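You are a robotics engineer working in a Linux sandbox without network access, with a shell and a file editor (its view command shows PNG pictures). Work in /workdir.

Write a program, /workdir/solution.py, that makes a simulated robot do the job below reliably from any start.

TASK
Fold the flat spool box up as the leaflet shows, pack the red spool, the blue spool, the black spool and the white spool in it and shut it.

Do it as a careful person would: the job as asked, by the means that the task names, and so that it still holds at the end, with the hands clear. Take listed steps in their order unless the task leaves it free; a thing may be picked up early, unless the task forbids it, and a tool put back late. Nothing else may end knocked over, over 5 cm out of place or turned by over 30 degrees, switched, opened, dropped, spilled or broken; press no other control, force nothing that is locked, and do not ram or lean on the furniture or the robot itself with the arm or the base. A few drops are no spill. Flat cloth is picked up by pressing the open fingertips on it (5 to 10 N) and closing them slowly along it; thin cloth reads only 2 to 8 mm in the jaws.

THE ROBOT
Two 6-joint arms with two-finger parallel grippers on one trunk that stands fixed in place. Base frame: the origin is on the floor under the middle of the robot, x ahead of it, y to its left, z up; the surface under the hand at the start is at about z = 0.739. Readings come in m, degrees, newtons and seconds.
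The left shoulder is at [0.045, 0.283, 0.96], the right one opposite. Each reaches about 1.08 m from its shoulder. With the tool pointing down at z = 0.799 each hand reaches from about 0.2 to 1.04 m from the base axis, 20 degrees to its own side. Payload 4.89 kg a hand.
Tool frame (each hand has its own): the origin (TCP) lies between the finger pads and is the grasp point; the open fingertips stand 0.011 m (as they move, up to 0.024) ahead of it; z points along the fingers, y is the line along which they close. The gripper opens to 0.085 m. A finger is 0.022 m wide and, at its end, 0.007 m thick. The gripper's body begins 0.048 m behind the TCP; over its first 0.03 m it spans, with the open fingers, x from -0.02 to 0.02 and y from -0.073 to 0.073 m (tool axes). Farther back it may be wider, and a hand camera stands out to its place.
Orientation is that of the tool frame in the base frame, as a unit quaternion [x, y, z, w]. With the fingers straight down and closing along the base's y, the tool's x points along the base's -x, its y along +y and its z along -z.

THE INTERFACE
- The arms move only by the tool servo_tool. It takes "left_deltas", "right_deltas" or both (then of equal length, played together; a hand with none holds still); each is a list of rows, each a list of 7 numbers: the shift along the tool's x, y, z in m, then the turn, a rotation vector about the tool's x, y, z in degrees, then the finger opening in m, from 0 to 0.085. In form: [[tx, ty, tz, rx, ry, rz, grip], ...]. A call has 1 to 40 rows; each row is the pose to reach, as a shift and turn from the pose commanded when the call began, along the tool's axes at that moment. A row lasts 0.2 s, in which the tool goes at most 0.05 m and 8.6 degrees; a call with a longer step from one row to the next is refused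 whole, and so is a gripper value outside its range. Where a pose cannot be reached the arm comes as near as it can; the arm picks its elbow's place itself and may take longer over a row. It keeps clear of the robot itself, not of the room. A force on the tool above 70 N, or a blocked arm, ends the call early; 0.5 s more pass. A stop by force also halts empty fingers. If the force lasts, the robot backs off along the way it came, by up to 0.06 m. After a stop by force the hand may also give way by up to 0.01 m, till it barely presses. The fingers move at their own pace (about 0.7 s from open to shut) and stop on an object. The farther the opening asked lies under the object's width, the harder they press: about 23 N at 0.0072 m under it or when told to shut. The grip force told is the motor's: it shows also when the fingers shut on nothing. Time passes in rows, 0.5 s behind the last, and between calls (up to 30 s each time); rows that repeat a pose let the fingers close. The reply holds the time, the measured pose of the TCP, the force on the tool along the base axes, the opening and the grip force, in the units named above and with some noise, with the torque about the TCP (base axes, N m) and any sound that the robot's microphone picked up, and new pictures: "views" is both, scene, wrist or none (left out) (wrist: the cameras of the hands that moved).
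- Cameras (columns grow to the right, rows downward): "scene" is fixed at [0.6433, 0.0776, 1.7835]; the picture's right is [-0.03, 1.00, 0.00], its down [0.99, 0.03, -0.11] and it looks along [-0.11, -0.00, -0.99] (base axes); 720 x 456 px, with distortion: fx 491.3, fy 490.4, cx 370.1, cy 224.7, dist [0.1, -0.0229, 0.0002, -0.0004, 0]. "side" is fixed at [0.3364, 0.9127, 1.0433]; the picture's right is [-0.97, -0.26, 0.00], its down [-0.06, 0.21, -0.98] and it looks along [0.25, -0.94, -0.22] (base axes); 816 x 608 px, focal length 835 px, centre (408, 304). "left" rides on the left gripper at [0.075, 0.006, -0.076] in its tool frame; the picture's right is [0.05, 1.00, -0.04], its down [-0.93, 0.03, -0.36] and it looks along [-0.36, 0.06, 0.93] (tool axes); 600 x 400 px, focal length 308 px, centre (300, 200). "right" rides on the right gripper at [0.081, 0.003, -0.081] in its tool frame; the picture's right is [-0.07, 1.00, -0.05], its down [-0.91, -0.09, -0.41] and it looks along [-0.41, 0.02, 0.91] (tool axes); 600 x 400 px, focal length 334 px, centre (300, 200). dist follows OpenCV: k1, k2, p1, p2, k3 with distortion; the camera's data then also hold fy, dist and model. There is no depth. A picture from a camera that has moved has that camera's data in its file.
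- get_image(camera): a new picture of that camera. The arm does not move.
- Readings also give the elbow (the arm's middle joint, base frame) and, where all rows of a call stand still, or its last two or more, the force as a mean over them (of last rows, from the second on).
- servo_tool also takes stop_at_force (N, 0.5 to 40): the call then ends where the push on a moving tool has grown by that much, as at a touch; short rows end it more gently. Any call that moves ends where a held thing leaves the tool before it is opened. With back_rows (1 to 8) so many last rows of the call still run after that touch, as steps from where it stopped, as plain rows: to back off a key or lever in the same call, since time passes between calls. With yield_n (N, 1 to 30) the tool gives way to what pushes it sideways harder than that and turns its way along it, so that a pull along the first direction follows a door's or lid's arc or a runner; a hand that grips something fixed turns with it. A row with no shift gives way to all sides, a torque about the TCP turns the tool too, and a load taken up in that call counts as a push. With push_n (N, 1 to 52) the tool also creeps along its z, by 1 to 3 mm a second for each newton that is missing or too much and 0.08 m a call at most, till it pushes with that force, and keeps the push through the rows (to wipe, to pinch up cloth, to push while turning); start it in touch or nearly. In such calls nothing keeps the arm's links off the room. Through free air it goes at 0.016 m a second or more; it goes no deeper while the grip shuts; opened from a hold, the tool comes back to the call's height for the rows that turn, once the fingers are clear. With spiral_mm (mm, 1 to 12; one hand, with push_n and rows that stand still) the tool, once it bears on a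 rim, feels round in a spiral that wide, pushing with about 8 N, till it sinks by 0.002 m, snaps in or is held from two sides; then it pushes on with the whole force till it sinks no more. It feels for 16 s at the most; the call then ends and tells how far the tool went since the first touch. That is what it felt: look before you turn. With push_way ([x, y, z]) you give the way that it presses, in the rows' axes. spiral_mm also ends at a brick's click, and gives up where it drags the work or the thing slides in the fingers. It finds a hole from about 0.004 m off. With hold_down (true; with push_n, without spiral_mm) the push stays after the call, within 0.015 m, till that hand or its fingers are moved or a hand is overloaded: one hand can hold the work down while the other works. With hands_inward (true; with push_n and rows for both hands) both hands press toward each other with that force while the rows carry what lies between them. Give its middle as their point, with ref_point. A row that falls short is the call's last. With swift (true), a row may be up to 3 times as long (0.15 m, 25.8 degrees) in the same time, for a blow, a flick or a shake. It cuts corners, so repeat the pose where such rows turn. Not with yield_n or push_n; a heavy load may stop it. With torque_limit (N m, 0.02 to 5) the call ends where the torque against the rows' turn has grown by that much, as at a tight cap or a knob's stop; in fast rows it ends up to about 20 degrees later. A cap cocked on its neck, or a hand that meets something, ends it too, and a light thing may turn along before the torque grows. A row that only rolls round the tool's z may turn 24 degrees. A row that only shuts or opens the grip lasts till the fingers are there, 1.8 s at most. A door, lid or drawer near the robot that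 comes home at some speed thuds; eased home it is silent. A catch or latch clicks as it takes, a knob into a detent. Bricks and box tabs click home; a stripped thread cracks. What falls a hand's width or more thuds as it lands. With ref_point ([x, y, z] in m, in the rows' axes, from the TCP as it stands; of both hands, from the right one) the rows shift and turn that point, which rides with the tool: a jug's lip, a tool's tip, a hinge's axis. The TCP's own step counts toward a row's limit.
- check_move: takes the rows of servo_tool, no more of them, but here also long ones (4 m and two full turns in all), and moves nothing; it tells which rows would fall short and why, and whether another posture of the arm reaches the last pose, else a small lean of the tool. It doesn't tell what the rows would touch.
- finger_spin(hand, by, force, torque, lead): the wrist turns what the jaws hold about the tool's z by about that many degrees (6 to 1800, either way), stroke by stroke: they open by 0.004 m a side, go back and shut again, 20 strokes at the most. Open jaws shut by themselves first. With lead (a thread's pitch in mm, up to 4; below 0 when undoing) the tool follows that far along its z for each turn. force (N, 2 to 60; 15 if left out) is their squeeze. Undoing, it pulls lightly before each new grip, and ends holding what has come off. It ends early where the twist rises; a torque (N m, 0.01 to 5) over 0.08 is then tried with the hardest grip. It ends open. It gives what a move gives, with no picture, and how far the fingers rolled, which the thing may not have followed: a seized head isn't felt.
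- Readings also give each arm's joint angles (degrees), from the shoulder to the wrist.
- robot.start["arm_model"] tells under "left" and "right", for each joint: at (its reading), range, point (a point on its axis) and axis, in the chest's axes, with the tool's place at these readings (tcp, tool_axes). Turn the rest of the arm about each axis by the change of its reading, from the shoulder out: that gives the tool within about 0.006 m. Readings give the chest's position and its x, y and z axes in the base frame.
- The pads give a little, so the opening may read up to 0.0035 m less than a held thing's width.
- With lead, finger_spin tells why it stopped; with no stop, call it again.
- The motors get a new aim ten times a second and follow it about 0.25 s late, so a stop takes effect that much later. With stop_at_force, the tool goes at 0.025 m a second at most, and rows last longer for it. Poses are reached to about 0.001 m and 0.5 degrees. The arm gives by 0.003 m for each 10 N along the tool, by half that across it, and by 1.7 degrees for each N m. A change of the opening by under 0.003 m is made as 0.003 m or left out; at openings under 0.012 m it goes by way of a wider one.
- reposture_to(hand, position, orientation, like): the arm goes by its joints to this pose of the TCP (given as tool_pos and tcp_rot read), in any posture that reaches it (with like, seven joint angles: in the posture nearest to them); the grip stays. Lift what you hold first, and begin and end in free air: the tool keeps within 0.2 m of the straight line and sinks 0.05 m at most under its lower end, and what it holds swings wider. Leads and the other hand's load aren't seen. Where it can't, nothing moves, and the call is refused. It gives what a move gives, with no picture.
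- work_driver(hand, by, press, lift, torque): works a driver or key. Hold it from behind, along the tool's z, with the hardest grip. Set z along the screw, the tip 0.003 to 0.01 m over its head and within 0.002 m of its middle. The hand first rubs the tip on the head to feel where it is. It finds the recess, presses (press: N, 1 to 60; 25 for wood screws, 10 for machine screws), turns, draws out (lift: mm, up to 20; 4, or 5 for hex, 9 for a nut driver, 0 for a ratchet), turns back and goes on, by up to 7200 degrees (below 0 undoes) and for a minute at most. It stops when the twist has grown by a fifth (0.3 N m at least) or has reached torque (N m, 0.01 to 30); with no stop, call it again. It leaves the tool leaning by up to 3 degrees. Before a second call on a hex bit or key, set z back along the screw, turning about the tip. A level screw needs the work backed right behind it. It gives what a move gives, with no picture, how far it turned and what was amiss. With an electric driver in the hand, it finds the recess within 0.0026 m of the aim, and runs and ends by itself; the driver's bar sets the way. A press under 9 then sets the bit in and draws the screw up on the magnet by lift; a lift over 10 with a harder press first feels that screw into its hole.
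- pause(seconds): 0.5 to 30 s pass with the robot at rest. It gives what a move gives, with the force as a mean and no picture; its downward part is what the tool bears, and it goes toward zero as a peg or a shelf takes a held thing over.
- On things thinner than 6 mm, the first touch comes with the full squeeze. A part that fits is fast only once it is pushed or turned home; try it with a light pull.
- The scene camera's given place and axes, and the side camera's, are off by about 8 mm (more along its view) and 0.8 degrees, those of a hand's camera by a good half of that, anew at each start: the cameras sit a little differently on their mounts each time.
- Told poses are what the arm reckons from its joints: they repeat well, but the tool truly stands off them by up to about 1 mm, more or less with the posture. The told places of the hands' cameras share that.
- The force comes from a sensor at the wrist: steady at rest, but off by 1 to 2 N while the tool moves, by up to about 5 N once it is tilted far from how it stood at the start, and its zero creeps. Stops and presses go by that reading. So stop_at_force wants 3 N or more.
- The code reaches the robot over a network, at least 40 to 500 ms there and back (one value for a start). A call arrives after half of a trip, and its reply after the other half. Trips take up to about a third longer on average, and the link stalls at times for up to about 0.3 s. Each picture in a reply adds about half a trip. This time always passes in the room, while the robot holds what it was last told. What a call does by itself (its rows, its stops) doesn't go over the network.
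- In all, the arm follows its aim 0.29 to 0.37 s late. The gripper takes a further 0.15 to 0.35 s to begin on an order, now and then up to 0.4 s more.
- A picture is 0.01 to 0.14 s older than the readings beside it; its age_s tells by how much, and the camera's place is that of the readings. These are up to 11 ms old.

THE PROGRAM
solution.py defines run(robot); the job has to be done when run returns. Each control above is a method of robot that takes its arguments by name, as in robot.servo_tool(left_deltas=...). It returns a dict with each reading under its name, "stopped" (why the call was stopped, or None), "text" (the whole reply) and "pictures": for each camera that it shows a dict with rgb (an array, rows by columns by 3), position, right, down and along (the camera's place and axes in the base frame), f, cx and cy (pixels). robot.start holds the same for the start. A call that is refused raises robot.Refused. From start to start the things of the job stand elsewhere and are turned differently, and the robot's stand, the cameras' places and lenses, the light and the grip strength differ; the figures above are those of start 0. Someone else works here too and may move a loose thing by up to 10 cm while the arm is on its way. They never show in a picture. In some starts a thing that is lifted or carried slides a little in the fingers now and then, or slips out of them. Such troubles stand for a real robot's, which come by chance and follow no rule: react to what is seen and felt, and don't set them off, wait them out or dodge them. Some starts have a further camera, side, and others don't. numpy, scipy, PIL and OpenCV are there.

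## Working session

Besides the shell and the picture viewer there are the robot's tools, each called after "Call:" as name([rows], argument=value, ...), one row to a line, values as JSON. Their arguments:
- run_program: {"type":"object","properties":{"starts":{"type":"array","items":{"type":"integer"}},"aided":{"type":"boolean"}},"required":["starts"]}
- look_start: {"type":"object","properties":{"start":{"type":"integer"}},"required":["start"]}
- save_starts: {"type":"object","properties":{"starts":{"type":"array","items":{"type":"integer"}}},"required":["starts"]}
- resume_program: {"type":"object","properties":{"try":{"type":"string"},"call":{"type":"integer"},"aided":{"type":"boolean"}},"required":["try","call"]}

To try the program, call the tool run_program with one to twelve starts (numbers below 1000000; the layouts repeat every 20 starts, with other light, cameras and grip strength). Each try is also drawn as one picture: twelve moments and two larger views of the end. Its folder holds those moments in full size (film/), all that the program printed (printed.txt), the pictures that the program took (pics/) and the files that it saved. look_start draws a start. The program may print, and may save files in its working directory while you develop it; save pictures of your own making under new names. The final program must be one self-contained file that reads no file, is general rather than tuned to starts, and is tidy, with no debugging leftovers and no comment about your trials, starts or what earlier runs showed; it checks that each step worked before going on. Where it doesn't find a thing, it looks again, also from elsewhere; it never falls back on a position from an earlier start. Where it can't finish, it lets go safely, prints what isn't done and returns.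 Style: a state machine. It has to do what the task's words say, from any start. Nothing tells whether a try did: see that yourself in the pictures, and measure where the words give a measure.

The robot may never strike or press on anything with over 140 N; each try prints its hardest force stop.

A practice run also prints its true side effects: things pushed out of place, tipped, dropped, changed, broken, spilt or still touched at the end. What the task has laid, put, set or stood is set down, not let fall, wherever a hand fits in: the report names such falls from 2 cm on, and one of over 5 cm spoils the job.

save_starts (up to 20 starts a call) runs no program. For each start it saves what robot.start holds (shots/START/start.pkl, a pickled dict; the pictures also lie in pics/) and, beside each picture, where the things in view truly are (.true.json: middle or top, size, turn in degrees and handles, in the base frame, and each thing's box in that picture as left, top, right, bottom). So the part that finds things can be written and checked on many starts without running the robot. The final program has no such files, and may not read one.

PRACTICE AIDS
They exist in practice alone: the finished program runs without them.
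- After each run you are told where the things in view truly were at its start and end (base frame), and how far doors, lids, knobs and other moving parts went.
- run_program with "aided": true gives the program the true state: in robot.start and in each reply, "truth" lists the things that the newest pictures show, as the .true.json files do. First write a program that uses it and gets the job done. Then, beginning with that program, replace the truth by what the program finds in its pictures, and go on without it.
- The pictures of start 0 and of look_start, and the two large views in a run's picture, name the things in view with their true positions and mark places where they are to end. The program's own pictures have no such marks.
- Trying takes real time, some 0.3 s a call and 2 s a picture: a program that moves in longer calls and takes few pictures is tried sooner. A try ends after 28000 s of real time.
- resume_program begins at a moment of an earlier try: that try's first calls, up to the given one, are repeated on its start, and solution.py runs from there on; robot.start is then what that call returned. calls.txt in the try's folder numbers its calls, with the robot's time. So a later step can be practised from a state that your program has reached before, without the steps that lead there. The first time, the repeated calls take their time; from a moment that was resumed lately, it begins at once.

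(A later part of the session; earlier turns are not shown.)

View /workdir/dev/m0.png

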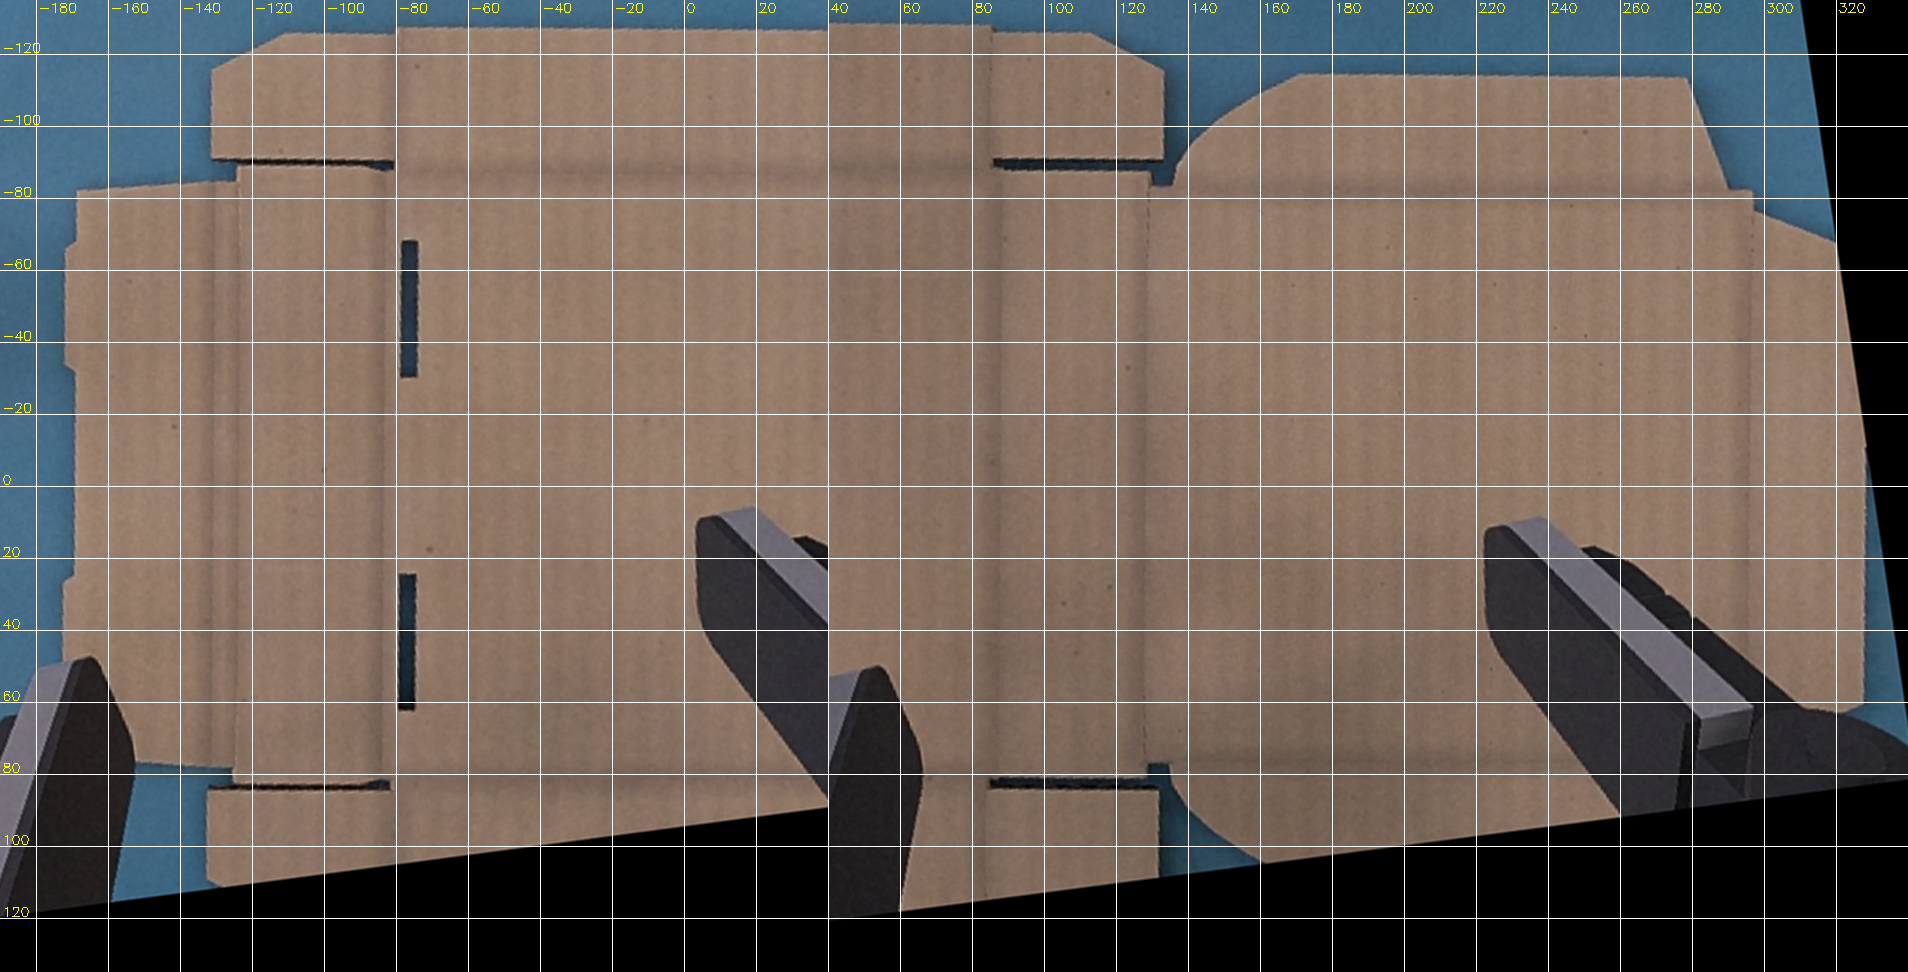

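```bash
cd /workdir
cat > dev/lib1.py <<'E'
import numpy as np, cv2, pickle
from scipy.spatial.transform import Rotation as Rot
np.set_printoptions(precision=1,suppress=True,linewidth=160)
def unit(v):
    v=np.asarray(v,float); return v/np.linalg.norm(v)
def frame(z,x=None,y=None):
    z=unit(z)
    if x is not None:
        y=unit(np.cross(z,x)); x=np.cross(y,z)
    else:
        x=unit(np.cross(y,z)); y=np.cross(z,x)
    return np.column_stack([x,y,z])
def rot(axis,deg): return Rot.from_rotvec(unit(axis)*deg,degrees=True).as_matrix()
sin=lambda d:np.sin(np.radians(d))
cos=lambda d:np.cos(np.radians(d))
EX,EY,EZ=np.eye(3)
def tip_ahead(g):
    # mm the fingertips stand ahead of the TCP at opening g (mm)
    return 24-57*(1-np.sqrt(1-((g/2-6)/57)**2))
class Bot:
    """All in mm, box frame"""
    def __init__(s,robot):
        s.r=robot; s.last=robot.start; s.cmd={}; s.grip={}
        s.B=np.eye(3); s.o=np.zeros(3); s.T={}
        for h in('left','right'):
            s.cmd[h]=s.meas(h); s.grip[h]=min(85,1000*s.last[h+'_opening'])
        s.upd()
    def upd(s):
        for t in s.last.get('truth') or []: s.T[t['name'].replace('flat spool box ','')]=t
    def truth_box(s,z=None):
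        b=s.T['flat spool box']
        s.o=np.array([b['centre'][0]*1000,b['centre'][1]*1000,z or s.o[2] or b['centre'][2]*1000-1.5]); s.B=rot(EZ,b['yaw'])
    def angles(s):
        T={t['name'].replace('flat spool box ',''):t for t in s.last.get('truth') or []}
        b=T.get('flat spool box')
        return ' '.join(f"{''.join(w[0] for w in n.split()) if n!='lid' else n}={t['now']:.0f}" for n,t in sorted(T.items()) if 'now' in t and abs(t['now'])>.6)+(f" box {b['centre']} {b['yaw']} t{b['tilt']}" if b else '')
    def meas(s,h):
        return np.array(s.last[h+'_tool_pos'])*1000,Rot.from_quat(s.last[h+'_tcp_rot']).as_matrix()
    def tip(s,h,cmd=False):
        p,R=s.cmd[h] if cmd else s.meas(h)
        return s.B.T@(p+R[:,2]*tip_ahead(s.grip[h])-s.o), s.B.T@R
    def force(s,h): return s.B.T@np.array(s.last[h+'_ft_force'])
    def path(s,P,v=30,w=8,hold=0,text=False,**kw):
        """P: hand -> list of (tip, R, g) in box frame"""
        hs=list(P); W={}
        for h in hs:
            p,R=s.cmd[h]; g=s.grip[h]; W[h]=[(p,R,g)]
            for q in P[h]:
                t,Rn,gn=(list(q)+[None,None])[:3]
                R=R if Rn is None else s.B@Rn; g=g if gn is None else gn
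                W[h].append((s.o+s.B@np.array(t,float)-R[:,2]*tip_ahead(g),R,g))
        rows={h:[] for h in hs}
        for i in range(1,len(W[hs[0]])):
            n=1
            for h in hs:
                a,b=W[h][i-1],W[h][i]
                n=max(n,np.linalg.norm(b[0]-a[0])/v,np.degrees(Rot.from_matrix(a[1].T@b[1]).magnitude())/w)
            n=int(np.ceil(n))
            for h in hs:
                a,b=W[h][i-1],W[h][i]; rv=Rot.from_matrix(a[1].T@b[1]).as_rotvec()
                rows[h]+=[(a[0]+(b[0]-a[0])*k/n,a[1]@Rot.from_rotvec(rv*k/n).as_matrix(),b[2]) for k in range(1,n+1)]
        for h in hs: rows[h]+=[rows[h][-1]]*hold
        N=len(rows[hs[0]])
        for k in range(0,N,40):
            A={}
            for h in hs:
                p0,R0=s.cmd[h]
                A[h+'_deltas']=[[*map(float,R0.T@(p-p0)/1000),*map(float,Rot.from_matrix(R0.T@R).as_rotvec(degrees=True)),g/1000] for p,R,g in rows[h][k:k+40]]
            k2=dict(kw)
            if k+40<N: k2.pop('views',None)
            if 'push_way' in k2: k2['push_way']=[float(a) for a in s.cmd[hs[0]][1].T@s.B@unit(k2['push_way'])]
            s.last=s.r.servo_tool(**A,**k2); s.upd()
            short=False
            for h in hs:
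                p,R,g=rows[h][k:k+40][-1]; s.grip[h]=g
                pm,Rm=s.meas(h); F=Rm.T@np.array(s.last[h+'_ft_force'])
                est=pm-Rm@(F*[.15,.15,.3])
                short|=np.linalg.norm(est-p)>5 and not s.last['stopped'] and 'push_n' not in kw
                s.cmd[h]=(est,Rm) if short else (est,R) if s.last['stopped'] or 'push_n' in kw else (p,R)
            if s.last['stopped'] or short: break
        s.n=getattr(s,'n',0)+1
        print(f"{s.last['t']:.1f}",' | '.join(f"{h[0]} {s.tip(h)[0]} F{s.force(h)} g{s.last[h+'_opening']*1000:.1f}" for h in hs),(s.last['stopped'] or '')[:30],'SHORT' if short else '',s.angles())
        if text or short: print('   >>',[l for l in s.last['text'].split('\n') if not l.startswith(('left_','right_','chest','t:'))])
        return s.last
    def go(s,h,p,R=None,g=None,**kw): return s.path({h:[(p,R,g)]},**kw)
    def rel(s,h,d,**kw): return s.go(h,s.tip(h,True)[0]+d,**kw)
    def pic(s,c):
        r=s.r.get_image(camera=c); s.last={**s.last,**r}; s.upd(); print('  pic',c,s.angles()); return r['pictures'][c]
E
cat > dev/e2.py <<'E'
def run(robot):
    b=Bot(robot); b.truth_box(); b.B=rot(EZ,-13.2)
    L=frame([0,-sin(25),-cos(25)],x=[-1,0,0])
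    b.path({'left':[([0,200,150],L,0),([20,40,20],L,0)],'right':[([-50,-200,150],frame([0,0,-1],x=[-1,0,0]),0),([-150,-40,20],frame([0,0,-1],x=[0,-1,0]),0)]},views='scene')
    print(robot.check_move(right_deltas=[[0,0,0,0,0,0,0]])['text'])
    b.go('right',[-150,-40,-10],stop_at_force=4,text=True)
    b.rel('right',[0,0,0],hold=2)
    b.rel('right',[0,0,10],hold=2); print(b.tip('right',True)[0])
    b.go('left',[20,40,-10],stop_at_force=4,text=True)
    b.rel('left',[0,0,0],hold=5,push_n=25,push_way=[0,0,-1],hold_down=True,text=True)
    R=frame([sin(10),0,-cos(10)],x=[0,-1,0])
    b.go('right',[-140,-40,8],R)
    b.go('right',[-140,-40,-8],stop_at_force=4)
    b.rel('right',[0,0,0],hold=2)
    p=b.tip('right')[0]
    b.go('right',p+[0,0,.5],hold=2)
    b.pic('side')
    b.rel('right',[25,0,0],stop_at_force=4,v=2,text=True)
    b.rel('right',[0,0,0],hold=2)
    for k in range(4):
        b.rel('right',[0,0,3],v=1,push_n=5,push_way=[1,0,0],text=True)
    b.pic('side');b.pic('right')
E
cat dev/lib1.py dev/e2.py > solution.py
```

```text
(no output)
```

Call:
run_program(starts=[0], aided=true)

```text
start 0: the program ran to its end; ended at 33 s after 20 calls; force stops 0; side effects: reel box is still touched; picture: runs/003_start0/film.png
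truly, at the start (base frame, m): flat spool box middle [0.633, 0.008, 0.741], turned -13.0 degrees; red spool middle [0.571, 0.399, 0.751], turned -99.0 degrees; flat spool box inside top [0.633, 0.01, 0.742], turned -13.0 degrees; blue spool middle [0.74, -0.238, 0.751], turned 87.0 degrees; black spool middle [0.503, 0.286, 0.751], turned -131.0 degrees; white spool middle [0.525, -0.241, 0.751], turned -79.0 degrees; flat spool box inner wall middle [0.598, -0.139, 0.741], turned to 0.0 degrees (shut 90.0, open 0.0); flat spool box wall top middle [0.603, -0.117, 0.741], turned to 0.0 degrees (shut 90.0, open 0.0); flat spool box front wall middle [0.609, -0.095, 0.741], turned to -0.0 degrees (shut 90.0, open 0.0); flat spool box right front ear middle [0.707, -0.119, 0.741], turned to 0.0 degrees (shut 90.0, open 0.0); flat spool box left lid wing middle [0.592, 0.234, 0.741], turned to 0.0 degrees (shut 90.0, open 0.0); flat spool box left back ear middle [0.559, 0.134, 0.741], turned to 0.0 degrees (shut 90.0, open 0.0); flat spool box left front ear middle [0.51, -0.073, 0.741], turned to 0.0 degrees (shut 90.0, open 0.0); flat spool box right side middle [0.732, -0.015, 0.741], turned to 0.0 degrees (shut 90.0, open 0.0); flat spool box lid middle [0.68, 0.21, 0.741], turned to 0.0 degrees (shut 90.0, open 0.0); flat spool box back wall middle [0.657, 0.112, 0.741], turned to -0.0 degrees (shut 90.0, open 0.0)
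truly, at the end (base frame, m): flat spool box middle [0.634, 0.008, 0.741], turned -13.0 degrees; red spool middle [0.571, 0.399, 0.751], turned -99.0 degrees; flat spool box inside top [0.634, 0.01, 0.742], turned -13.0 degrees; blue spool middle [0.74, -0.238, 0.751], turned 87.0 degrees; black spool middle [0.503, 0.286, 0.751], turned -131.0 degrees; white spool middle [0.525, -0.241, 0.751], turned -79.0 degrees; flat spool box left side middle [0.535, 0.032, 0.741], turned to 0.0 degrees (shut 90.0, open 0.0); flat spool box back wall middle [0.658, 0.112, 0.741], turned to 0.0 degrees (shut 90.0, open 0.0); flat spool box left front ear middle [0.511, -0.073, 0.741], turned to 0.0 degrees (shut 90.0, open 0.0); flat spool box right side middle [0.732, -0.015, 0.741], turned to 0.0 degrees (shut 90.0, open 0.0); flat spool box right back ear middle [0.756, 0.088, 0.741], turned to 0.0 degrees (shut 90.0, open 0.0); flat spool box front wall middle [0.609, -0.095, 0.741], turned to -0.0 degrees (shut 90.0, open 0.0); flat spool box left back ear middle [0.56, 0.134, 0.741], turned to 0.0 degrees (shut 90.0, open 0.0); flat spool box wall top middle [0.604, -0.117, 0.741], turned to -0.0 degrees (shut 90.0, open 0.0); flat spool box inner wall middle [0.598, -0.139, 0.741], turned to -0.0 degrees (shut 90.0, open 0.0); flat spool box lid middle [0.682, 0.21, 0.741], turned to -0.0 degrees (shut 90.0, open 0.0)
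truly, parts that move: flat spool box inner wall turns from 90 (shut) to 0 (open) degrees: 0 at the start, 0 to 0 on the way, -0 at the end; flat spool box wall top turns from 90 (shut) to 0 (open) degrees: 0 at the start, 0 to 0 on the way, -0 at the end; flat spool box front wall turns from 90 (shut) to 0 (open) degrees: -0 at the start, -0 to -0 on the way, -0 at the end; flat spool box right front ear turns from 90 (shut) to 0 (open) degrees: 0 at the start, 0 to 0 on the way, 0 at the end; flat spool box left lid wing turns from 90 (shut) to 0 (open) degrees: 0 at the start, 0 to 0 on the way, 0 at the end; flat spool box left back ear turns from 90 (shut) to 0 (open) degrees: 0 at the start, 0 to 0 on the way, 0 at the end; flat spool box left front ear turns from 90 (shut) to 0 (open) degrees: 0 at the start, 0 to 0 on the way, 0 at the end; flat spool box right side turns from 90 (shut) to 0 (open) degrees: 0 at the start, 0 to 0 on the way, 0 at the end
1 (right hand): the force on the tool changed by as much as was asked; the commanded pose now lies on the row's line, as far along as the tool got"]
8.8 r [-150.3  -39.9    0.1] F[0.2 0.5 0.5] g0.0    box [0.633, 0.008, 0.741] -13.0 t0
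10.4 r [-150.   -39.9   10.1] F[ 0.6 -0.1 -0.2] g0.0    box [0.633, 0.008, 0.741] -13.0 t0
[-150.3  -39.9    9.6]
12.2 l [20.2 40.7  4.1] F[ 0.1 -1.3  1.3] g0.0 stopped in row 1 (left hand):    box [0.633, 0.008, 0.741] -13.0 t0
   >> ["left joints allow a turn about the tool's z of: [170.0, -170.0]", "stopped in row 1 (left hand): the force on the tool changed by as much as was asked; the commanded pose now lies on the row's line, as far along as the tool got"]
14.3 l [20.3 40.6  2.8] F[-7.4 -0.5 24.4] g0.0    box [0.633, 0.008, 0.741] -13.0 t0
   >> ["left joints allow a turn about the tool's z of: [170.0, -170.0]"]
16.5 r [-139.9  -39.6    8.2] F[0.2 0.5 0.9] g0.0    box [0.633, 0.008, 0.741] -13.0 t0
18.1 r [-140.5  -39.8    0.9] F[0.1 0.2 1.1] g0.0 stopped in row 1 (right hand):   box [0.633, 0.008, 0.741] -13.0 t0
19.6 r [-139.8  -39.6    1.2] F[-0.3  0.3  0.9] g0.0    box [0.633, 0.008, 0.741] -13.0 t0
21.1 r [-139.4  -39.4    1.5] F[0.1 0.2 1. ] g0.0    box [0.633, 0.008, 0.741] -13.0 t0
  pic side  box [0.633, 0.008, 0.741] -13.0 t0
24.6 r [-122.4  -39.9    2.3] F[0.6 0.  1.3] g0.0 stopped in row 11 (right hand)   box [0.633, 0.008, 0.741] -13.0 t0
   >> ["right joints allow a turn about the tool's z of: [210.0, -130.0]", "stopped in row 11 (right hand): the force on the tool changed by as much as was asked; the commanded pose now lies on the row's line, as far along as the tool got"]
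26.1 r [-122.2  -39.8    2.3] F[-0.8  0.   3. ] g0.0    box [0.633, 0.008, 0.741] -13.0 t0
27.6 r [-119.4  -39.1    4.2] F[0.  0.7 0.4] g0.0    box [0.634, 0.008, 0.741] -13.0 t0
   >> ["right joints allow a turn about the tool's z of: [210.0, -130.0]"]
29.4 r [-114.4  -39.5    7.8] F[-0.3 -0.1  0.5] g0.0    box [0.634, 0.008, 0.741] -13.0 t0
   >> ["right joints allow a turn about the tool's z of: [220.0, -130.0]"]
30.9 r [-109.5  -39.    10.6] F[-0.2  0.1  0.6] g0.0    box [0.634, 0.008, 0.741] -13.0 t0
   >> ["right joints allow a turn about the tool's z of: [220.0, -130.0]"]
32.4 r [-105.3  -39.8   13.8] F[-0.1  0.4 -0.3] g0.0    box [0.634, 0.008, 0.741] -13.0 t0
   >> ["right joints allow a turn about the tool's z of: [220.0, -130.0]"]
  pic side  box [0.634, 0.008, 0.741] -13.0 t0
  pic right  box [0.634, 0.008, 0.741] -13.0 t0
```

```bash
cd /workdir && d=$(ls -d runs/* | tail -1); cut -c1-420 $d/printed.txt; ls $d/pics/*.png
```

```text
4.8 l [20.3 40.5 20. ] F[-0.2 -0.9  0. ] g0.0 | r [-150.2  -39.7   20.1] F[ 0.  -0.2 -0.4] g0.0    box [0.633, 0.008, 0.741] -13.0 t0
every row is in reach
7.2 r [-150.3  -39.9    0. ] F[0.2 0.1 1.5] g0.0 stopped in row 1 (right hand):   box [0.633, 0.008, 0.741] -13.0 t0
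   >> ["right joints allow a turn about the tool's z of: [220.0, -130.0]", "stopped in row 1 (right hand): the force on the tool changed by as much as was asked; the commanded pose now lies on the row's line, as far along as the tool got"]
8.8 r [-150.3  -39.9    0.1] F[0.2 0.5 0.5] g0.0    box [0.633, 0.008, 0.741] -13.0 t0
10.4 r [-150.   -39.9   10.1] F[ 0.6 -0.1 -0.2] g0.0    box [0.633, 0.008, 0.741] -13.0 t0
[-150.3  -39.9    9.6]
12.2 l [20.2 40.7  4.1] F[ 0.1 -1.3  1.3] g0.0 stopped in row 1 (left hand):    box [0.633, 0.008, 0.741] -13.0 t0
   >> ["left joints allow a turn about the tool's z of: [170.0, -170.0]", "stopped in row 1 (left hand): the force on the tool changed by as much as was asked; the commanded pose now lies on the row's line, as far along as the tool got"]
14.3 l [20.3 40.6  2.8] F[-7.4 -0.5 24.4] g0.0    box [0.633, 0.008, 0.741] -13.0 t0
   >> ["left joints allow a turn about the tool's z of: [170.0, -170.0]"]
16.5 r [-139.9  -39.6    8.2] F[0.2 0.5 0.9] g0.0    box [0.633, 0.008, 0.741] -13.0 t0
18.1 r [-140.5  -39.8    0.9] F[0.1 0.2 1.1] g0.0 stopped in row 1 (right hand):   box [0.633, 0.008, 0.741] -13.0 t0
19.6 r [-139.8  -39.6    1.2] F[-0.3  0.3  0.9] g0.0    box [0.633, 0.008, 0.741] -13.0 t0
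21.1 r [-139.4  -39.4    1.5] F[0.1 0.2 1. ] g0.0    box [0.633, 0.008, 0.741] -13.0 t0
  pic side  box [0.633, 0.008, 0.741] -13.0 t0
24.6 r [-122.4  -39.9    2.3] F[0.6 0.  1.3] g0.0 stopped in row 11 (right hand)   box [0.633, 0.008, 0.741] -13.0 t0
   >> ["right joints allow a turn about the tool's z of: [210.0, -130.0]", "stopped in row 11 (right hand): the force on the tool changed by as much as was asked; the commanded pose now lies on the row's line, as far along as the tool got"]
26.1 r [-122.2  -39.8    2.3] F[-0.8  0.   3. ] g0.0    box [0.633, 0.008, 0.741] -13.0 t0
27.6 r [-119.4  -39.1    4.2] F[0.  0.7 0.4] g0.0    box [0.634, 0.008, 0.741] -13.0 t0
   >> ["right joints allow a turn about the tool's z of: [210.0, -130.0]"]
29.4 r [-114.4  -39.5    7.8] F[-0.3 -0.1  0.5] g0.0    box [0.634, 0.008, 0.741] -13.0 t0
   >> ["right joints allow a turn about the tool's z of: [220.0, -130.0]"]
30.9 r [-109.5  -39.    10.6] F[-0.2  0.1  0.6] g0.0    box [0.634, 0.008, 0.741] -13.0 t0
   >> ["right joints allow a turn about the tool's z of: [220.0, -130.0]"]
32.4 r [-105.3  -39.8   13.8] F[-0.1  0.4 -0.3] g0.0    box [0.634, 0.008, 0.741] -13.0 t0
   >> ["right joints allow a turn about the tool's z of: [220.0, -130.0]"]
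  pic side  box [0.634, 0.008, 0.741] -13.0 t0
  pic right  box [0.634, 0.008, 0.741] -13.0 t0
runs/003_start0/pics/000_left.png
runs/003_start0/pics/000_right.png
runs/003_start0/pics/000_scene.png
runs/003_start0/pics/000_side.png
runs/003_start0/pics/001_scene.png
runs/003_start0/pics/014_side.png
runs/003_start0/pics/023_side.png
runs/003_start0/pics/024_right.png
```

```bash
cd /workdir && cat > dev/e2.py <<'E'
def run(robot):
    b=Bot(robot); b.truth_box(); b.B=rot(EZ,-13.2)
    L=frame([0,-sin(25),-cos(25)],x=[-1,0,0])
    R=frame([0,0,-1],x=[0,-1,0])
    b.path({'left':[([0,200,150],L,0),([20,40,12],L,0)],'right':[([-50,-200,150],frame([0,0,-1],x=[-1,0,0]),0),([-136,-40,10],R,0)]})
    b.go('left',[20,40,-10],stop_at_force=4)
    b.rel('left',[0,0,0],hold=5,push_n=25,push_way=[0,0,-1],hold_down=True)
    b.go('right',[-136,-40,-8],stop_at_force=4)
    b.rel('right',[0,0,-.7],hold=2)
    b.pic('side')
    for k in range(9):
        b.rel('right',[1,0,0],hold=2)
        if b.force('right')[0]<-8: break
    p=b.tip('right',True)[0]
    for a in (3,6,10,15,20,30,45,60,75,90):
        b.go('right',p+[40*(1-cos(a))-1.5*sin(a),0,min(40*sin(a),28)],v=3,hold=2)
    b.pic('side')
    p=b.tip('right',True)[0]
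    for d in (0,8,16,24):
        b.go('right',p+[d,0,-d/2],v=5,hold=2)
        b.go('right',p+[-45,0,0],v=8,hold=2)
    b.rel('right',[0,0,0],hold=39)
    b.last=robot.pause(seconds=30);print(b.angles())
    b.pic('side');b.pic('right')
    print('.'*3000)
E
cat dev/lib1.py dev/e2.py > solution.py
cat > dev/out.sh <<'E'
cd /workdir; d=$(ls -d runs/* | tail -1); echo $d $(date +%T); grep -v '^\.\.\.\.\.' $d/printed.txt | cut -c1-${1:-300}; ls $d/pics | grep png | grep -v ^000 | tr '\n' ' '
E
```

```text
(no output)
```

Call:
run_program(starts=[0], aided=true)

```text
start 0: the program ran to its end; ended at 110 s after 38 calls; force stops 0; side effects: reel box is still touched; picture: runs/004_start0/film.png
truly, at the start (base frame, m): flat spool box middle [0.633, 0.008, 0.741], turned -13.0 degrees; red spool middle [0.571, 0.399, 0.751], turned -99.0 degrees; flat spool box inside top [0.633, 0.01, 0.742], turned -13.0 degrees; blue spool middle [0.74, -0.238, 0.751], turned 87.0 degrees; black spool middle [0.503, 0.286, 0.751], turned -131.0 degrees; white spool middle [0.525, -0.241, 0.751], turned -79.0 degrees; flat spool box inner wall middle [0.598, -0.139, 0.741], turned to 0.0 degrees (shut 90.0, open 0.0); flat spool box wall top middle [0.603, -0.117, 0.741], turned to 0.0 degrees (shut 90.0, open 0.0); flat spool box front wall middle [0.609, -0.095, 0.741], turned to -0.0 degrees (shut 90.0, open 0.0); flat spool box right front ear middle [0.707, -0.119, 0.741], turned to 0.0 degrees (shut 90.0, open 0.0); flat spool box left lid wing middle [0.592, 0.234, 0.741], turned to 0.0 degrees (shut 90.0, open 0.0); flat spool box left back ear middle [0.559, 0.134, 0.741], turned to 0.0 degrees (shut 90.0, open 0.0); flat spool box left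 front ear middle [0.51, -0.073, 0.741], turned to 0.0 degrees (shut 90.0, open 0.0); flat spool box right side middle [0.732, -0.015, 0.741], turned to 0.0 degrees (shut 90.0, open 0.0); flat spool box lid middle [0.68, 0.21, 0.741], turned to 0.0 degrees (shut 90.0, open 0.0); flat spool box back wall middle [0.657, 0.112, 0.741], turned to -0.0 degrees (shut 90.0, open 0.0)
truly, at the end (base frame, m): flat spool box middle [0.635, 0.008, 0.741], turned -14.0 degrees; red spool middle [0.571, 0.399, 0.751], turned -99.0 degrees; flat spool box inside top [0.635, 0.01, 0.742], turned -14.0 degrees; blue spool middle [0.74, -0.238, 0.751], turned 87.0 degrees; black spool middle [0.503, 0.286, 0.751], turned -131.0 degrees; white spool middle [0.525, -0.241, 0.751], turned -79.0 degrees; flat spool box back wall middle [0.66, 0.111, 0.741], turned to 0.0 degrees (shut 90.0, open 0.0); flat spool box left side middle [0.537, 0.032, 0.741], turned to 0.0 degrees (shut 90.0, open 0.0); flat spool box left front ear middle [0.511, -0.072, 0.741], turned to -0.0 degrees (shut 90.0, open 0.0); flat spool box right side middle [0.733, -0.016, 0.741], turned to 0.0 degrees (shut 90.0, open 0.0); flat spool box right back ear middle [0.758, 0.087, 0.741], turned to 0.0 degrees (shut 90.0, open 0.0); flat spool box left back ear middle [0.562, 0.135, 0.741], turned to 0.0 degrees (shut 90.0, open 0.0); flat spool box front wall middle [0.61, -0.095, 0.741], turned to -0.0 degrees (shut 90.0, open 0.0); flat spool box lid middle [0.684, 0.209, 0.741], turned to -0.0 degrees (shut 90.0, open 0.0); flat spool box wall top middle [0.604, -0.117, 0.741], turned to -0.0 degrees (shut 90.0, open 0.0); flat spool box right lid wing middle [0.774, 0.19, 0.741], turned to 0.0 degrees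 (shut 90.0, open 0.0)
truly, parts that move: flat spool box inner wall turns from 90 (shut) to 0 (open) degrees: 0 at the start, 0 to 0 on the way, -0 at the end; flat spool box wall top turns from 90 (shut) to 0 (open) degrees: 0 at the start, 0 to 0 on the way, -0 at the end; flat spool box front wall turns from 90 (shut) to 0 (open) degrees: -0 at the start, -0 to -0 on the way, -0 at the end; flat spool box right front ear turns from 90 (shut) to 0 (open) degrees: 0 at the start, 0 to 0 on the way, 0 at the end; flat spool box left lid wing turns from 90 (shut) to 0 (open) degrees: 0 at the start, 0 to 0 on the way, 0 at the end; flat spool box left back ear turns from 90 (shut) to 0 (open) degrees: 0 at the start, 0 to 0 on the way, 0 at the end; flat spool box left front ear turns from 90 (shut) to 0 (open) degrees: 0 at the start, 0 to 0 on the way, -0 at the end; flat spool box right side turns from 90 (shut) to 0 (open) degrees: 0 at the start, 0 to 0 on the way, 0 at the end
......................................................................................................................................................................................................................................................................................................................................................................................................................................................................................................................................................................................................................................................................................................................................................................................................................................................................................................................................................................................................................................................................................................................................................................................................................................................................................................................................................................................................................................................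.............................................................................................................................................................................................................................................................................................................................................................................................................................................................................................................................................................................................................................................................................................................................................................................................................................................................................................................................................................................................................................................................................................................................................
```

```bash
sh /workdir/dev/out.sh
```

```text
runs/004_start0 07:42:36
4.8 l [20.  40.8 11.5] F[-0.1 -0.8  0.3] g0.0 | r [-136.   -39.6   10.6] F[ 0.  -0.2  0.1] g0.0    box [0.633, 0.008, 0.741] -13.0 t0
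6.4 l [20.2 40.4  3.9] F[ 0.2 -1.   1.2] g0.0 stopped in row 1 (left hand):    box [0.633, 0.008, 0.741] -13.0 t0
8.5 l [20.  40.3  2.7] F[-7.5 -0.3 24.4] g0.0    box [0.633, 0.008, 0.741] -13.0 t0
10.1 r [-136.7  -40.2   -0.1] F[0.  0.3 0.1] g0.0 stopped in row 1 (right hand):   box [0.633, 0.008, 0.741] -13.0 t0
11.7 r [-136.3  -40.    -0.1] F[-0.7  0.4  1.5] g0.0    box [0.633, 0.008, 0.741] -13.0 t0
  pic side  box [0.633, 0.008, 0.741] -13.0 t0
13.6 r [-136.3  -39.8    0. ] F[-1.5 -0.2  2.3] g0.0    box [0.633, 0.008, 0.741] -13.0 t0
15.1 r [-134.9  -40.1    0. ] F[-1.5  0.2  2. ] g0.0    box [0.633, 0.008, 0.741] -13.0 t0
16.6 r [-133.6  -39.9    0. ] F[-1.3 -0.5  2.1] g0.0    box [0.633, 0.008, 0.741] -13.0 t0
18.1 r [-133.4  -39.8    0. ] F[-1.5 -0.1  2.1] g0.0    box [0.633, 0.008, 0.741] -13.0 t0
19.7 r [-131.7  -40.3   -0.1] F[-1.7  0.2  2.2] g0.0    box [0.633, 0.008, 0.741] -13.0 t0
21.2 r [-130.7  -40.1   -0.1] F[-1.6 -0.7  2.8] g0.0    box [0.634, 0.008, 0.741] -13.0 t0
22.7 r [-130.4  -39.9   -0.1] F[-1.8 -0.3  2.5] g0.0    box [0.634, 0.008, 0.741] -13.0 t0
24.3 r [-129.1  -39.7   -0.1] F[-1.3 -0.4  2.8] g0.0    box [0.634, 0.008, 0.741] -13.0 t0
25.8 r [-127.7  -40.3   -0.1] F[-1.9  0.5  2.5] g0.0    box [0.634, 0.008, 0.741] -13.0 t0
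27.3 r [-127.1  -40.2    1.4] F[ 0.   0.3 -0.1] g0.0    box [0.634, 0.008, 0.741] -13.0 t0
28.8 r [-127.6  -40.2    2.6] F[ 0.  -0.1  0.2] g0.0    box [0.634, 0.008, 0.741] -13.0 t0
30.3 r [-126.9  -40.1    6. ] F[-0.1  0.4  0. ] g0.0    box [0.634, 0.008, 0.741] -13.0 t0
32.0 r [-126.4  -39.9    9.4] F[-0.6  0.2 -0.2] g0.0    box [0.634, 0.008, 0.741] -13.0 t0
33.8 r [-125.7  -39.6   12.8] F[ 0.1  0.2 -0.7] g0.0    box [0.634, 0.008, 0.741] -13.0 t0
35.7 r [-123.   -39.9   19.2] F[-0.3  0.5 -0.1] g0.0    box [0.634, 0.008, 0.741] -13.0 t0
37.9 r [-116.8  -40.2   27. ] F[-0.3  0.1  0.2] g0.0    box [0.634, 0.008, 0.741] -13.0 t0
39.8 r [-109.   -40.2   26.8] F[-0.4  0.3  0.5] g0.0    box [0.634, 0.008, 0.741] -13.0 t0
41.9 r [-99.3 -40.4  26.9] F[-0.1 -0.1  0.1] g0.0    box [0.634, 0.008, 0.741] -14.0 t0
44.1 r [-89.  -40.4  27.5] F[-0.3 -0.2  0.5] g0.0    box [0.634, 0.008, 0.741] -14.0 t0
  pic side  box [0.634, 0.008, 0.741] -14.0 t0
46.1 r [-89.  -40.4  27.5] F[-0.3 -0.3  0.5] g0.0    box [0.634, 0.008, 0.741] -14.0 t0
48.6 r [-134.3  -40.1   26.8] F[ 0.8 -0.   0.4] g0.0    box [0.634, 0.008, 0.741] -14.0 t0
52.2 r [-81.4 -40.1  23.2] F[-0.7  0.2  0.7] g0.0    box [0.634, 0.008, 0.741] -14.0 t0
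54.9 r [-134.   -39.8   27.6] F[ 0.6  0.5 -0.1] g0.0    box [0.634, 0.008, 0.741] -14.0 t0
58.8 r [-73.1 -40.4  19.2] F[-0.6  0.4  0.1] g0.0    box [0.634, 0.008, 0.741] -14.0 t0
61.7 r [-134.6  -39.7   27.3] F[0.3 0.3 0.8] g0.0    box [0.634, 0.008, 0.741] -14.0 t0
66.0 r [-64.9 -40.6  15.2] F[-0.   0.6  1. ] g0.0    box [0.634, 0.008, 0.741] -14.0 t0
69.1 r [-133.7  -40.7   27. ] F[0.3 0.4 0.5] g0.0    box [0.634, 0.008, 0.741] -14.0 t0
78.0 r [-134.   -40.7   27.3] F[0.1 0.4 0.4] g0.0    box [0.635, 0.008, 0.741] -14.0 t0
 box [0.635, 0.008, 0.741] -14.0 t0
  pic side  box [0.635, 0.008, 0.741] -14.0 t0
  pic right  box [0.635, 0.008, 0.741] -14.0 t0
008_side.png 033_side.png 050_side.png 051_right.png 
```

```bash
cd /workdir && sed -i 's/for k in range(9):/for k in range(20):/; s/-136,-40/-131,-40/g; s/push_n=25/push_n=15/; s/\[0\]<-8/[0]<-7/' dev/e2.py && sed -i "s/(s.last\['stopped'\] or '')\[:30\]/(s.last['stopped'] or '')[:17]/" dev/lib1.py && cat dev/lib1.py dev/e2.py > solution.py
```

```text
(no output)
```

Call:
run_program(starts=[0], aided=true)

```text
start 0: the program ran to its end; ended at 110 s after 38 calls; force stops 0; side effects: reel box is still touched; picture: runs/005_start0/film.png
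truly, at the start (base frame, m): flat spool box middle [0.633, 0.008, 0.741], turned -13.0 degrees; red spool middle [0.571, 0.399, 0.751], turned -99.0 degrees; flat spool box inside top [0.633, 0.01, 0.742], turned -13.0 degrees; blue spool middle [0.74, -0.238, 0.751], turned 87.0 degrees; black spool middle [0.503, 0.286, 0.751], turned -131.0 degrees; white spool middle [0.525, -0.241, 0.751], turned -79.0 degrees; flat spool box inner wall middle [0.598, -0.139, 0.741], turned to 0.0 degrees (shut 90.0, open 0.0); flat spool box wall top middle [0.603, -0.117, 0.741], turned to 0.0 degrees (shut 90.0, open 0.0); flat spool box front wall middle [0.609, -0.095, 0.741], turned to -0.0 degrees (shut 90.0, open 0.0); flat spool box right front ear middle [0.707, -0.119, 0.741], turned to 0.0 degrees (shut 90.0, open 0.0); flat spool box left lid wing middle [0.592, 0.234, 0.741], turned to 0.0 degrees (shut 90.0, open 0.0); flat spool box left back ear middle [0.559, 0.134, 0.741], turned to 0.0 degrees (shut 90.0, open 0.0); flat spool box left front ear middle [0.51, -0.073, 0.741], turned to 0.0 degrees (shut 90.0, open 0.0); flat spool box right side middle [0.732, -0.015, 0.741], turned to 0.0 degrees (shut 90.0, open 0.0); flat spool box lid middle [0.68, 0.21, 0.741], turned to 0.0 degrees (shut 90.0, open 0.0); flat spool box back wall middle [0.657, 0.112, 0.741], turned to -0.0 degrees (shut 90.0, open 0.0)
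truly, at the end (base frame, m): flat spool box middle [0.635, 0.008, 0.741], turned -13.0 degrees; red spool middle [0.571, 0.399, 0.751], turned -99.0 degrees; flat spool box inside top [0.635, 0.01, 0.742], turned -13.0 degrees; blue spool middle [0.74, -0.238, 0.751], turned 87.0 degrees; black spool middle [0.503, 0.286, 0.751], turned -131.0 degrees; white spool middle [0.525, -0.241, 0.751], turned -79.0 degrees; flat spool box back wall middle [0.659, 0.112, 0.741], turned to 0.0 degrees (shut 90.0, open 0.0); flat spool box left side middle [0.536, 0.031, 0.741], turned to 0.4 degrees (shut 90.0, open 0.0); flat spool box left front ear middle [0.512, -0.074, 0.741], turned to -0.0 degrees (shut 90.0, open 0.0); flat spool box right side middle [0.733, -0.015, 0.741], turned to 0.0 degrees (shut 90.0, open 0.0); flat spool box right back ear middle [0.757, 0.088, 0.741], turned to 0.0 degrees (shut 90.0, open 0.0); flat spool box left back ear middle [0.56, 0.134, 0.741], turned to 0.0 degrees (shut 90.0, open 0.0); flat spool box front wall middle [0.611, -0.096, 0.741], turned to -0.0 degrees (shut 90.0, open 0.0); flat spool box lid middle [0.682, 0.21, 0.741], turned to -0.0 degrees (shut 90.0, open 0.0); flat spool box wall top middle [0.606, -0.118, 0.741], turned to -0.0 degrees (shut 90.0, open 0.0); flat spool box right lid wing middle [0.772, 0.192, 0.741], turned to 0.0 degrees (shut 90.0, open 0.0)
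truly, parts that move: flat spool box inner wall turns from 90 (shut) to 0 (open) degrees: 0 at the start, 0 to 0 on the way, 0 at the end; flat spool box wall top turns from 90 (shut) to 0 (open) degrees: 0 at the start, 0 to 0 on the way, -0 at the end; flat spool box front wall turns from 90 (shut) to 0 (open) degrees: -0 at the start, -0 to -0 on the way, -0 at the end; flat spool box right front ear turns from 90 (shut) to 0 (open) degrees: 0 at the start, 0 to 0 on the way, 0 at the end; flat spool box left lid wing turns from 90 (shut) to 0 (open) degrees: 0 at the start, 0 to 0 on the way, 0 at the end; flat spool box left back ear turns from 90 (shut) to 0 (open) degrees: 0 at the start, 0 to 0 on the way, 0 at the end; flat spool box left front ear turns from 90 (shut) to 0 (open) degrees: 0 at the start, 0 to 0 on the way, -0 at the end; flat spool box right side turns from 90 (shut) to 0 (open) degrees: 0 at the start, 0 to 0 on the way, 0 at the end
..............................................................................................................................................................................................................................................................................................................................................................................................................................................................................................................................................................................................................................................................................................................................................................................................................................................................................................................................................................................................................................................................................................................................................................................................................................................................................................................................................................................................................................................................................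.....................................................................................................................................................................................................................................................................................................................................................................................................................................................................................................................................................................................................................................................................................................................................................................................................................................................................................................................................................................................................................................................................................................................
```

```bash
sh /workdir/dev/out.sh
```

```text
runs/005_start0 07:46:14
4.8 l [20.  40.7 11.5] F[-0.3 -0.6  0.3] g0.0 | r [-131.   -39.7    9.8] F[0.1 0.2 0.1] g0.0    box [0.633, 0.008, 0.741] -13.0 t0
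6.4 l [20.  40.8  3.9] F[ 0.1 -0.9  1.3] g0.0 stopped in row 1    box [0.633, 0.008, 0.741] -13.0 t0
8.5 l [20.  40.8  3. ] F[-4.5 -0.4 14.5] g0.0    box [0.633, 0.008, 0.741] -13.0 t0
10.1 r [-132.   -40.2   -0.1] F[0.1 0.1 0.7] g0.0 stopped in row 1    box [0.633, 0.008, 0.741] -13.0 t0
11.6 r [-131.8  -40.1   -0.1] F[-1.8 -0.3  3. ] g0.0    box [0.633, 0.008, 0.741] -13.0 t0
  pic side  box [0.633, 0.008, 0.741] -13.0 t0
13.5 r [-131.7  -40.    -0.1] F[-2.  -0.3  3.2] g0.0    box [0.633, 0.008, 0.741] -13.0 t0
15.1 r [-130.   -40.4    0.1] F[-1.7  0.9  2.5] g0.0    box [0.633, 0.008, 0.741] -13.0 t0
16.6 r [-128.8  -40.2    0.2] F[-1.8 -0.4  2.9] g0.0    box [0.633, 0.008, 0.741] -13.0 t0
18.1 r [-128.6  -40.2    0.2] F[-1.9  0.2  2.7] g0.0    box [0.633, 0.008, 0.741] -13.0 t0
19.7 r [-127.5  -40.     0. ] F[-2.2 -0.4  2.8] g0.0    box [0.633, 0.008, 0.741] -13.0 t0
21.2 r [-126.3  -40.6    0. ] F[-2.4 -0.5  3.5] g0.0    box [0.633, 0.008, 0.741] -13.0 t0
22.7 r [-126.1  -40.5    0. ] F[-4.5 -1.1  3.9] g0.0    box [0.633, 0.008, 0.741] -13.0 t0
24.3 r [-125.6  -40.3   -0.2] F[-6.4  0.2  4. ] g0.0    box [0.634, 0.008, 0.741] -13.0 t0
25.8 r [-125.3  -40.3   -0.2] F[-7.4  0.6  4.1] g0.0    box [0.634, 0.008, 0.741] -13.0 t0
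27.3 r [-124.7  -40.7    0.3] F[-6.3 -1.7 -0.1] g0.0    box [0.634, 0.008, 0.741] -13.0 t0
28.8 r [-124.6  -40.8    2.1] F[-4.9 -1.  -1.2] g0.0   ls=3 box [0.634, 0.008, 0.741] -13.0 t0
30.3 r [-124.1  -40.8    4.7] F[-4.3 -0.1 -2.1] g0.0   ls=6 box [0.635, 0.008, 0.741] -13.0 t0
32.0 r [-121.5  -40.3    9.5] F[-0.4  0.2 -0.1] g0.0    box [0.635, 0.008, 0.741] -13.0 t0
33.8 r [-120.8  -40.2   12.9] F[-0.   0.1 -0.7] g0.0    box [0.635, 0.008, 0.741] -13.0 t0
35.7 r [-118.1  -40.4   19.2] F[-0.   0.6 -0.3] g0.0    box [0.635, 0.008, 0.741] -13.0 t0
37.9 r [-112.   -40.2   27.2] F[-0.1  0.2  0.2] g0.0    box [0.635, 0.008, 0.741] -13.0 t0
39.8 r [-104.   -40.    26.9] F[-0.4  0.3  0.5] g0.0    box [0.635, 0.008, 0.741] -13.0 t0
41.9 r [-94.5 -40.4  27.4] F[-0.2 -0.1  0. ] g0.0    box [0.635, 0.008, 0.741] -13.0 t0
44.1 r [-84.3 -40.2  27.4] F[-0.3 -0.2  0.6] g0.0    box [0.635, 0.008, 0.741] -13.0 t0
  pic side  box [0.635, 0.008, 0.741] -13.0 t0
46.1 r [-84.3 -40.2  27.4] F[-0.5  0.1  0.6] g0.0    box [0.635, 0.008, 0.741] -13.0 t0
48.6 r [-129.5  -39.7   27.4] F[1.  0.1 0.4] g0.0    box [0.635, 0.008, 0.741] -13.0 t0
52.2 r [-76.7 -40.4  23.3] F[-0.6  0.5  0.7] g0.0    box [0.635, 0.008, 0.741] -13.0 t0
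54.9 r [-129.4  -40.3   27.2] F[0.6 0.5 0.2] g0.0    box [0.635, 0.008, 0.741] -13.0 t0
58.8 r [-68.4 -40.   19.5] F[-0.3  0.3  0.1] g0.0    box [0.635, 0.008, 0.741] -13.0 t0
61.7 r [-129.1  -39.8   27.3] F[0.4 0.2 0.6] g0.0    box [0.635, 0.008, 0.741] -13.0 t0
66.0 r [-60.1 -41.   15.3] F[0.  0.4 0.3] g0.0    box [0.635, 0.008, 0.741] -13.0 t0
69.1 r [-129.5  -40.1   27.5] F[0.1 0.3 0.6] g0.0    box [0.635, 0.008, 0.741] -13.0 t0
78.0 r [-129.5  -40.1   27.5] F[0.1 0.5 0.5] g0.0    box [0.635, 0.008, 0.741] -13.0 t0
 box [0.635, 0.008, 0.741] -13.0 t0
  pic side  box [0.635, 0.008, 0.741] -13.0 t0
  pic right  box [0.635, 0.008, 0.741] -13.0 t0
008_side.png 033_side.png 050_side.png 051_right.png 
```

```bash
cd /workdir && cat > dev/e2.py <<'E'
def run(robot):
    b=Bot(robot); b.truth_box(); b.B=rot(EZ,-13.2)
    L=frame([0,-sin(15),-cos(15)],x=[-1,0,0])
    R=frame([0,0,-1],x=[0,-1,0])
    b.path({'left':[([0,200,150],L,0),([50,-20,12],L,0)],'right':[([-50,-200,150],frame([0,0,-1],x=[-1,0,0]),0),([-131,-20,10],R,0)]})
    b.go('left',[50,-20,-10],stop_at_force=4)
    b.rel('left',[0,0,0],hold=5,push_n=30,push_way=[0,0,-1],hold_down=True)
    b.go('right',[-131,-20,-8],stop_at_force=4)
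    b.rel('right',[0,0,-.7],hold=2)
    b.pic('side')
    b.rel('right',[0,0,0],hold=5,push_n=13,push_way=[1,0,0])
    p=b.tip('right',True)[0]
    arc=lambda a:np.array([39*(1-cos(a))-1.5*sin(a),0,39*sin(a)])
    b.path({'right':[(p+arc(a),) for a in (5,10,15,20,25)]},push_n=10,push_way=[1,0,0])
    b.pic('side')
    for x,z in((-115,19),(-105,22),(-97,24),(-89,24),(-80,22),(-70,22),(-60,20)):
        b.go('right',[x,-20,z],v=5,hold=2)
        b.go('right',[-128,-20,z],v=8,hold=2)
        b.go('right',[-128,-20,2],v=8,hold=0)
    b.last=robot.pause(seconds=30);print(b.angles())
    b.last=robot.pause(seconds=30);print(b.angles())
    b.pic('side');b.pic('right')
    print('.'*3000)
E
cat dev/lib1.py dev/e2.py > solution.py
```

```text
(no output)
```

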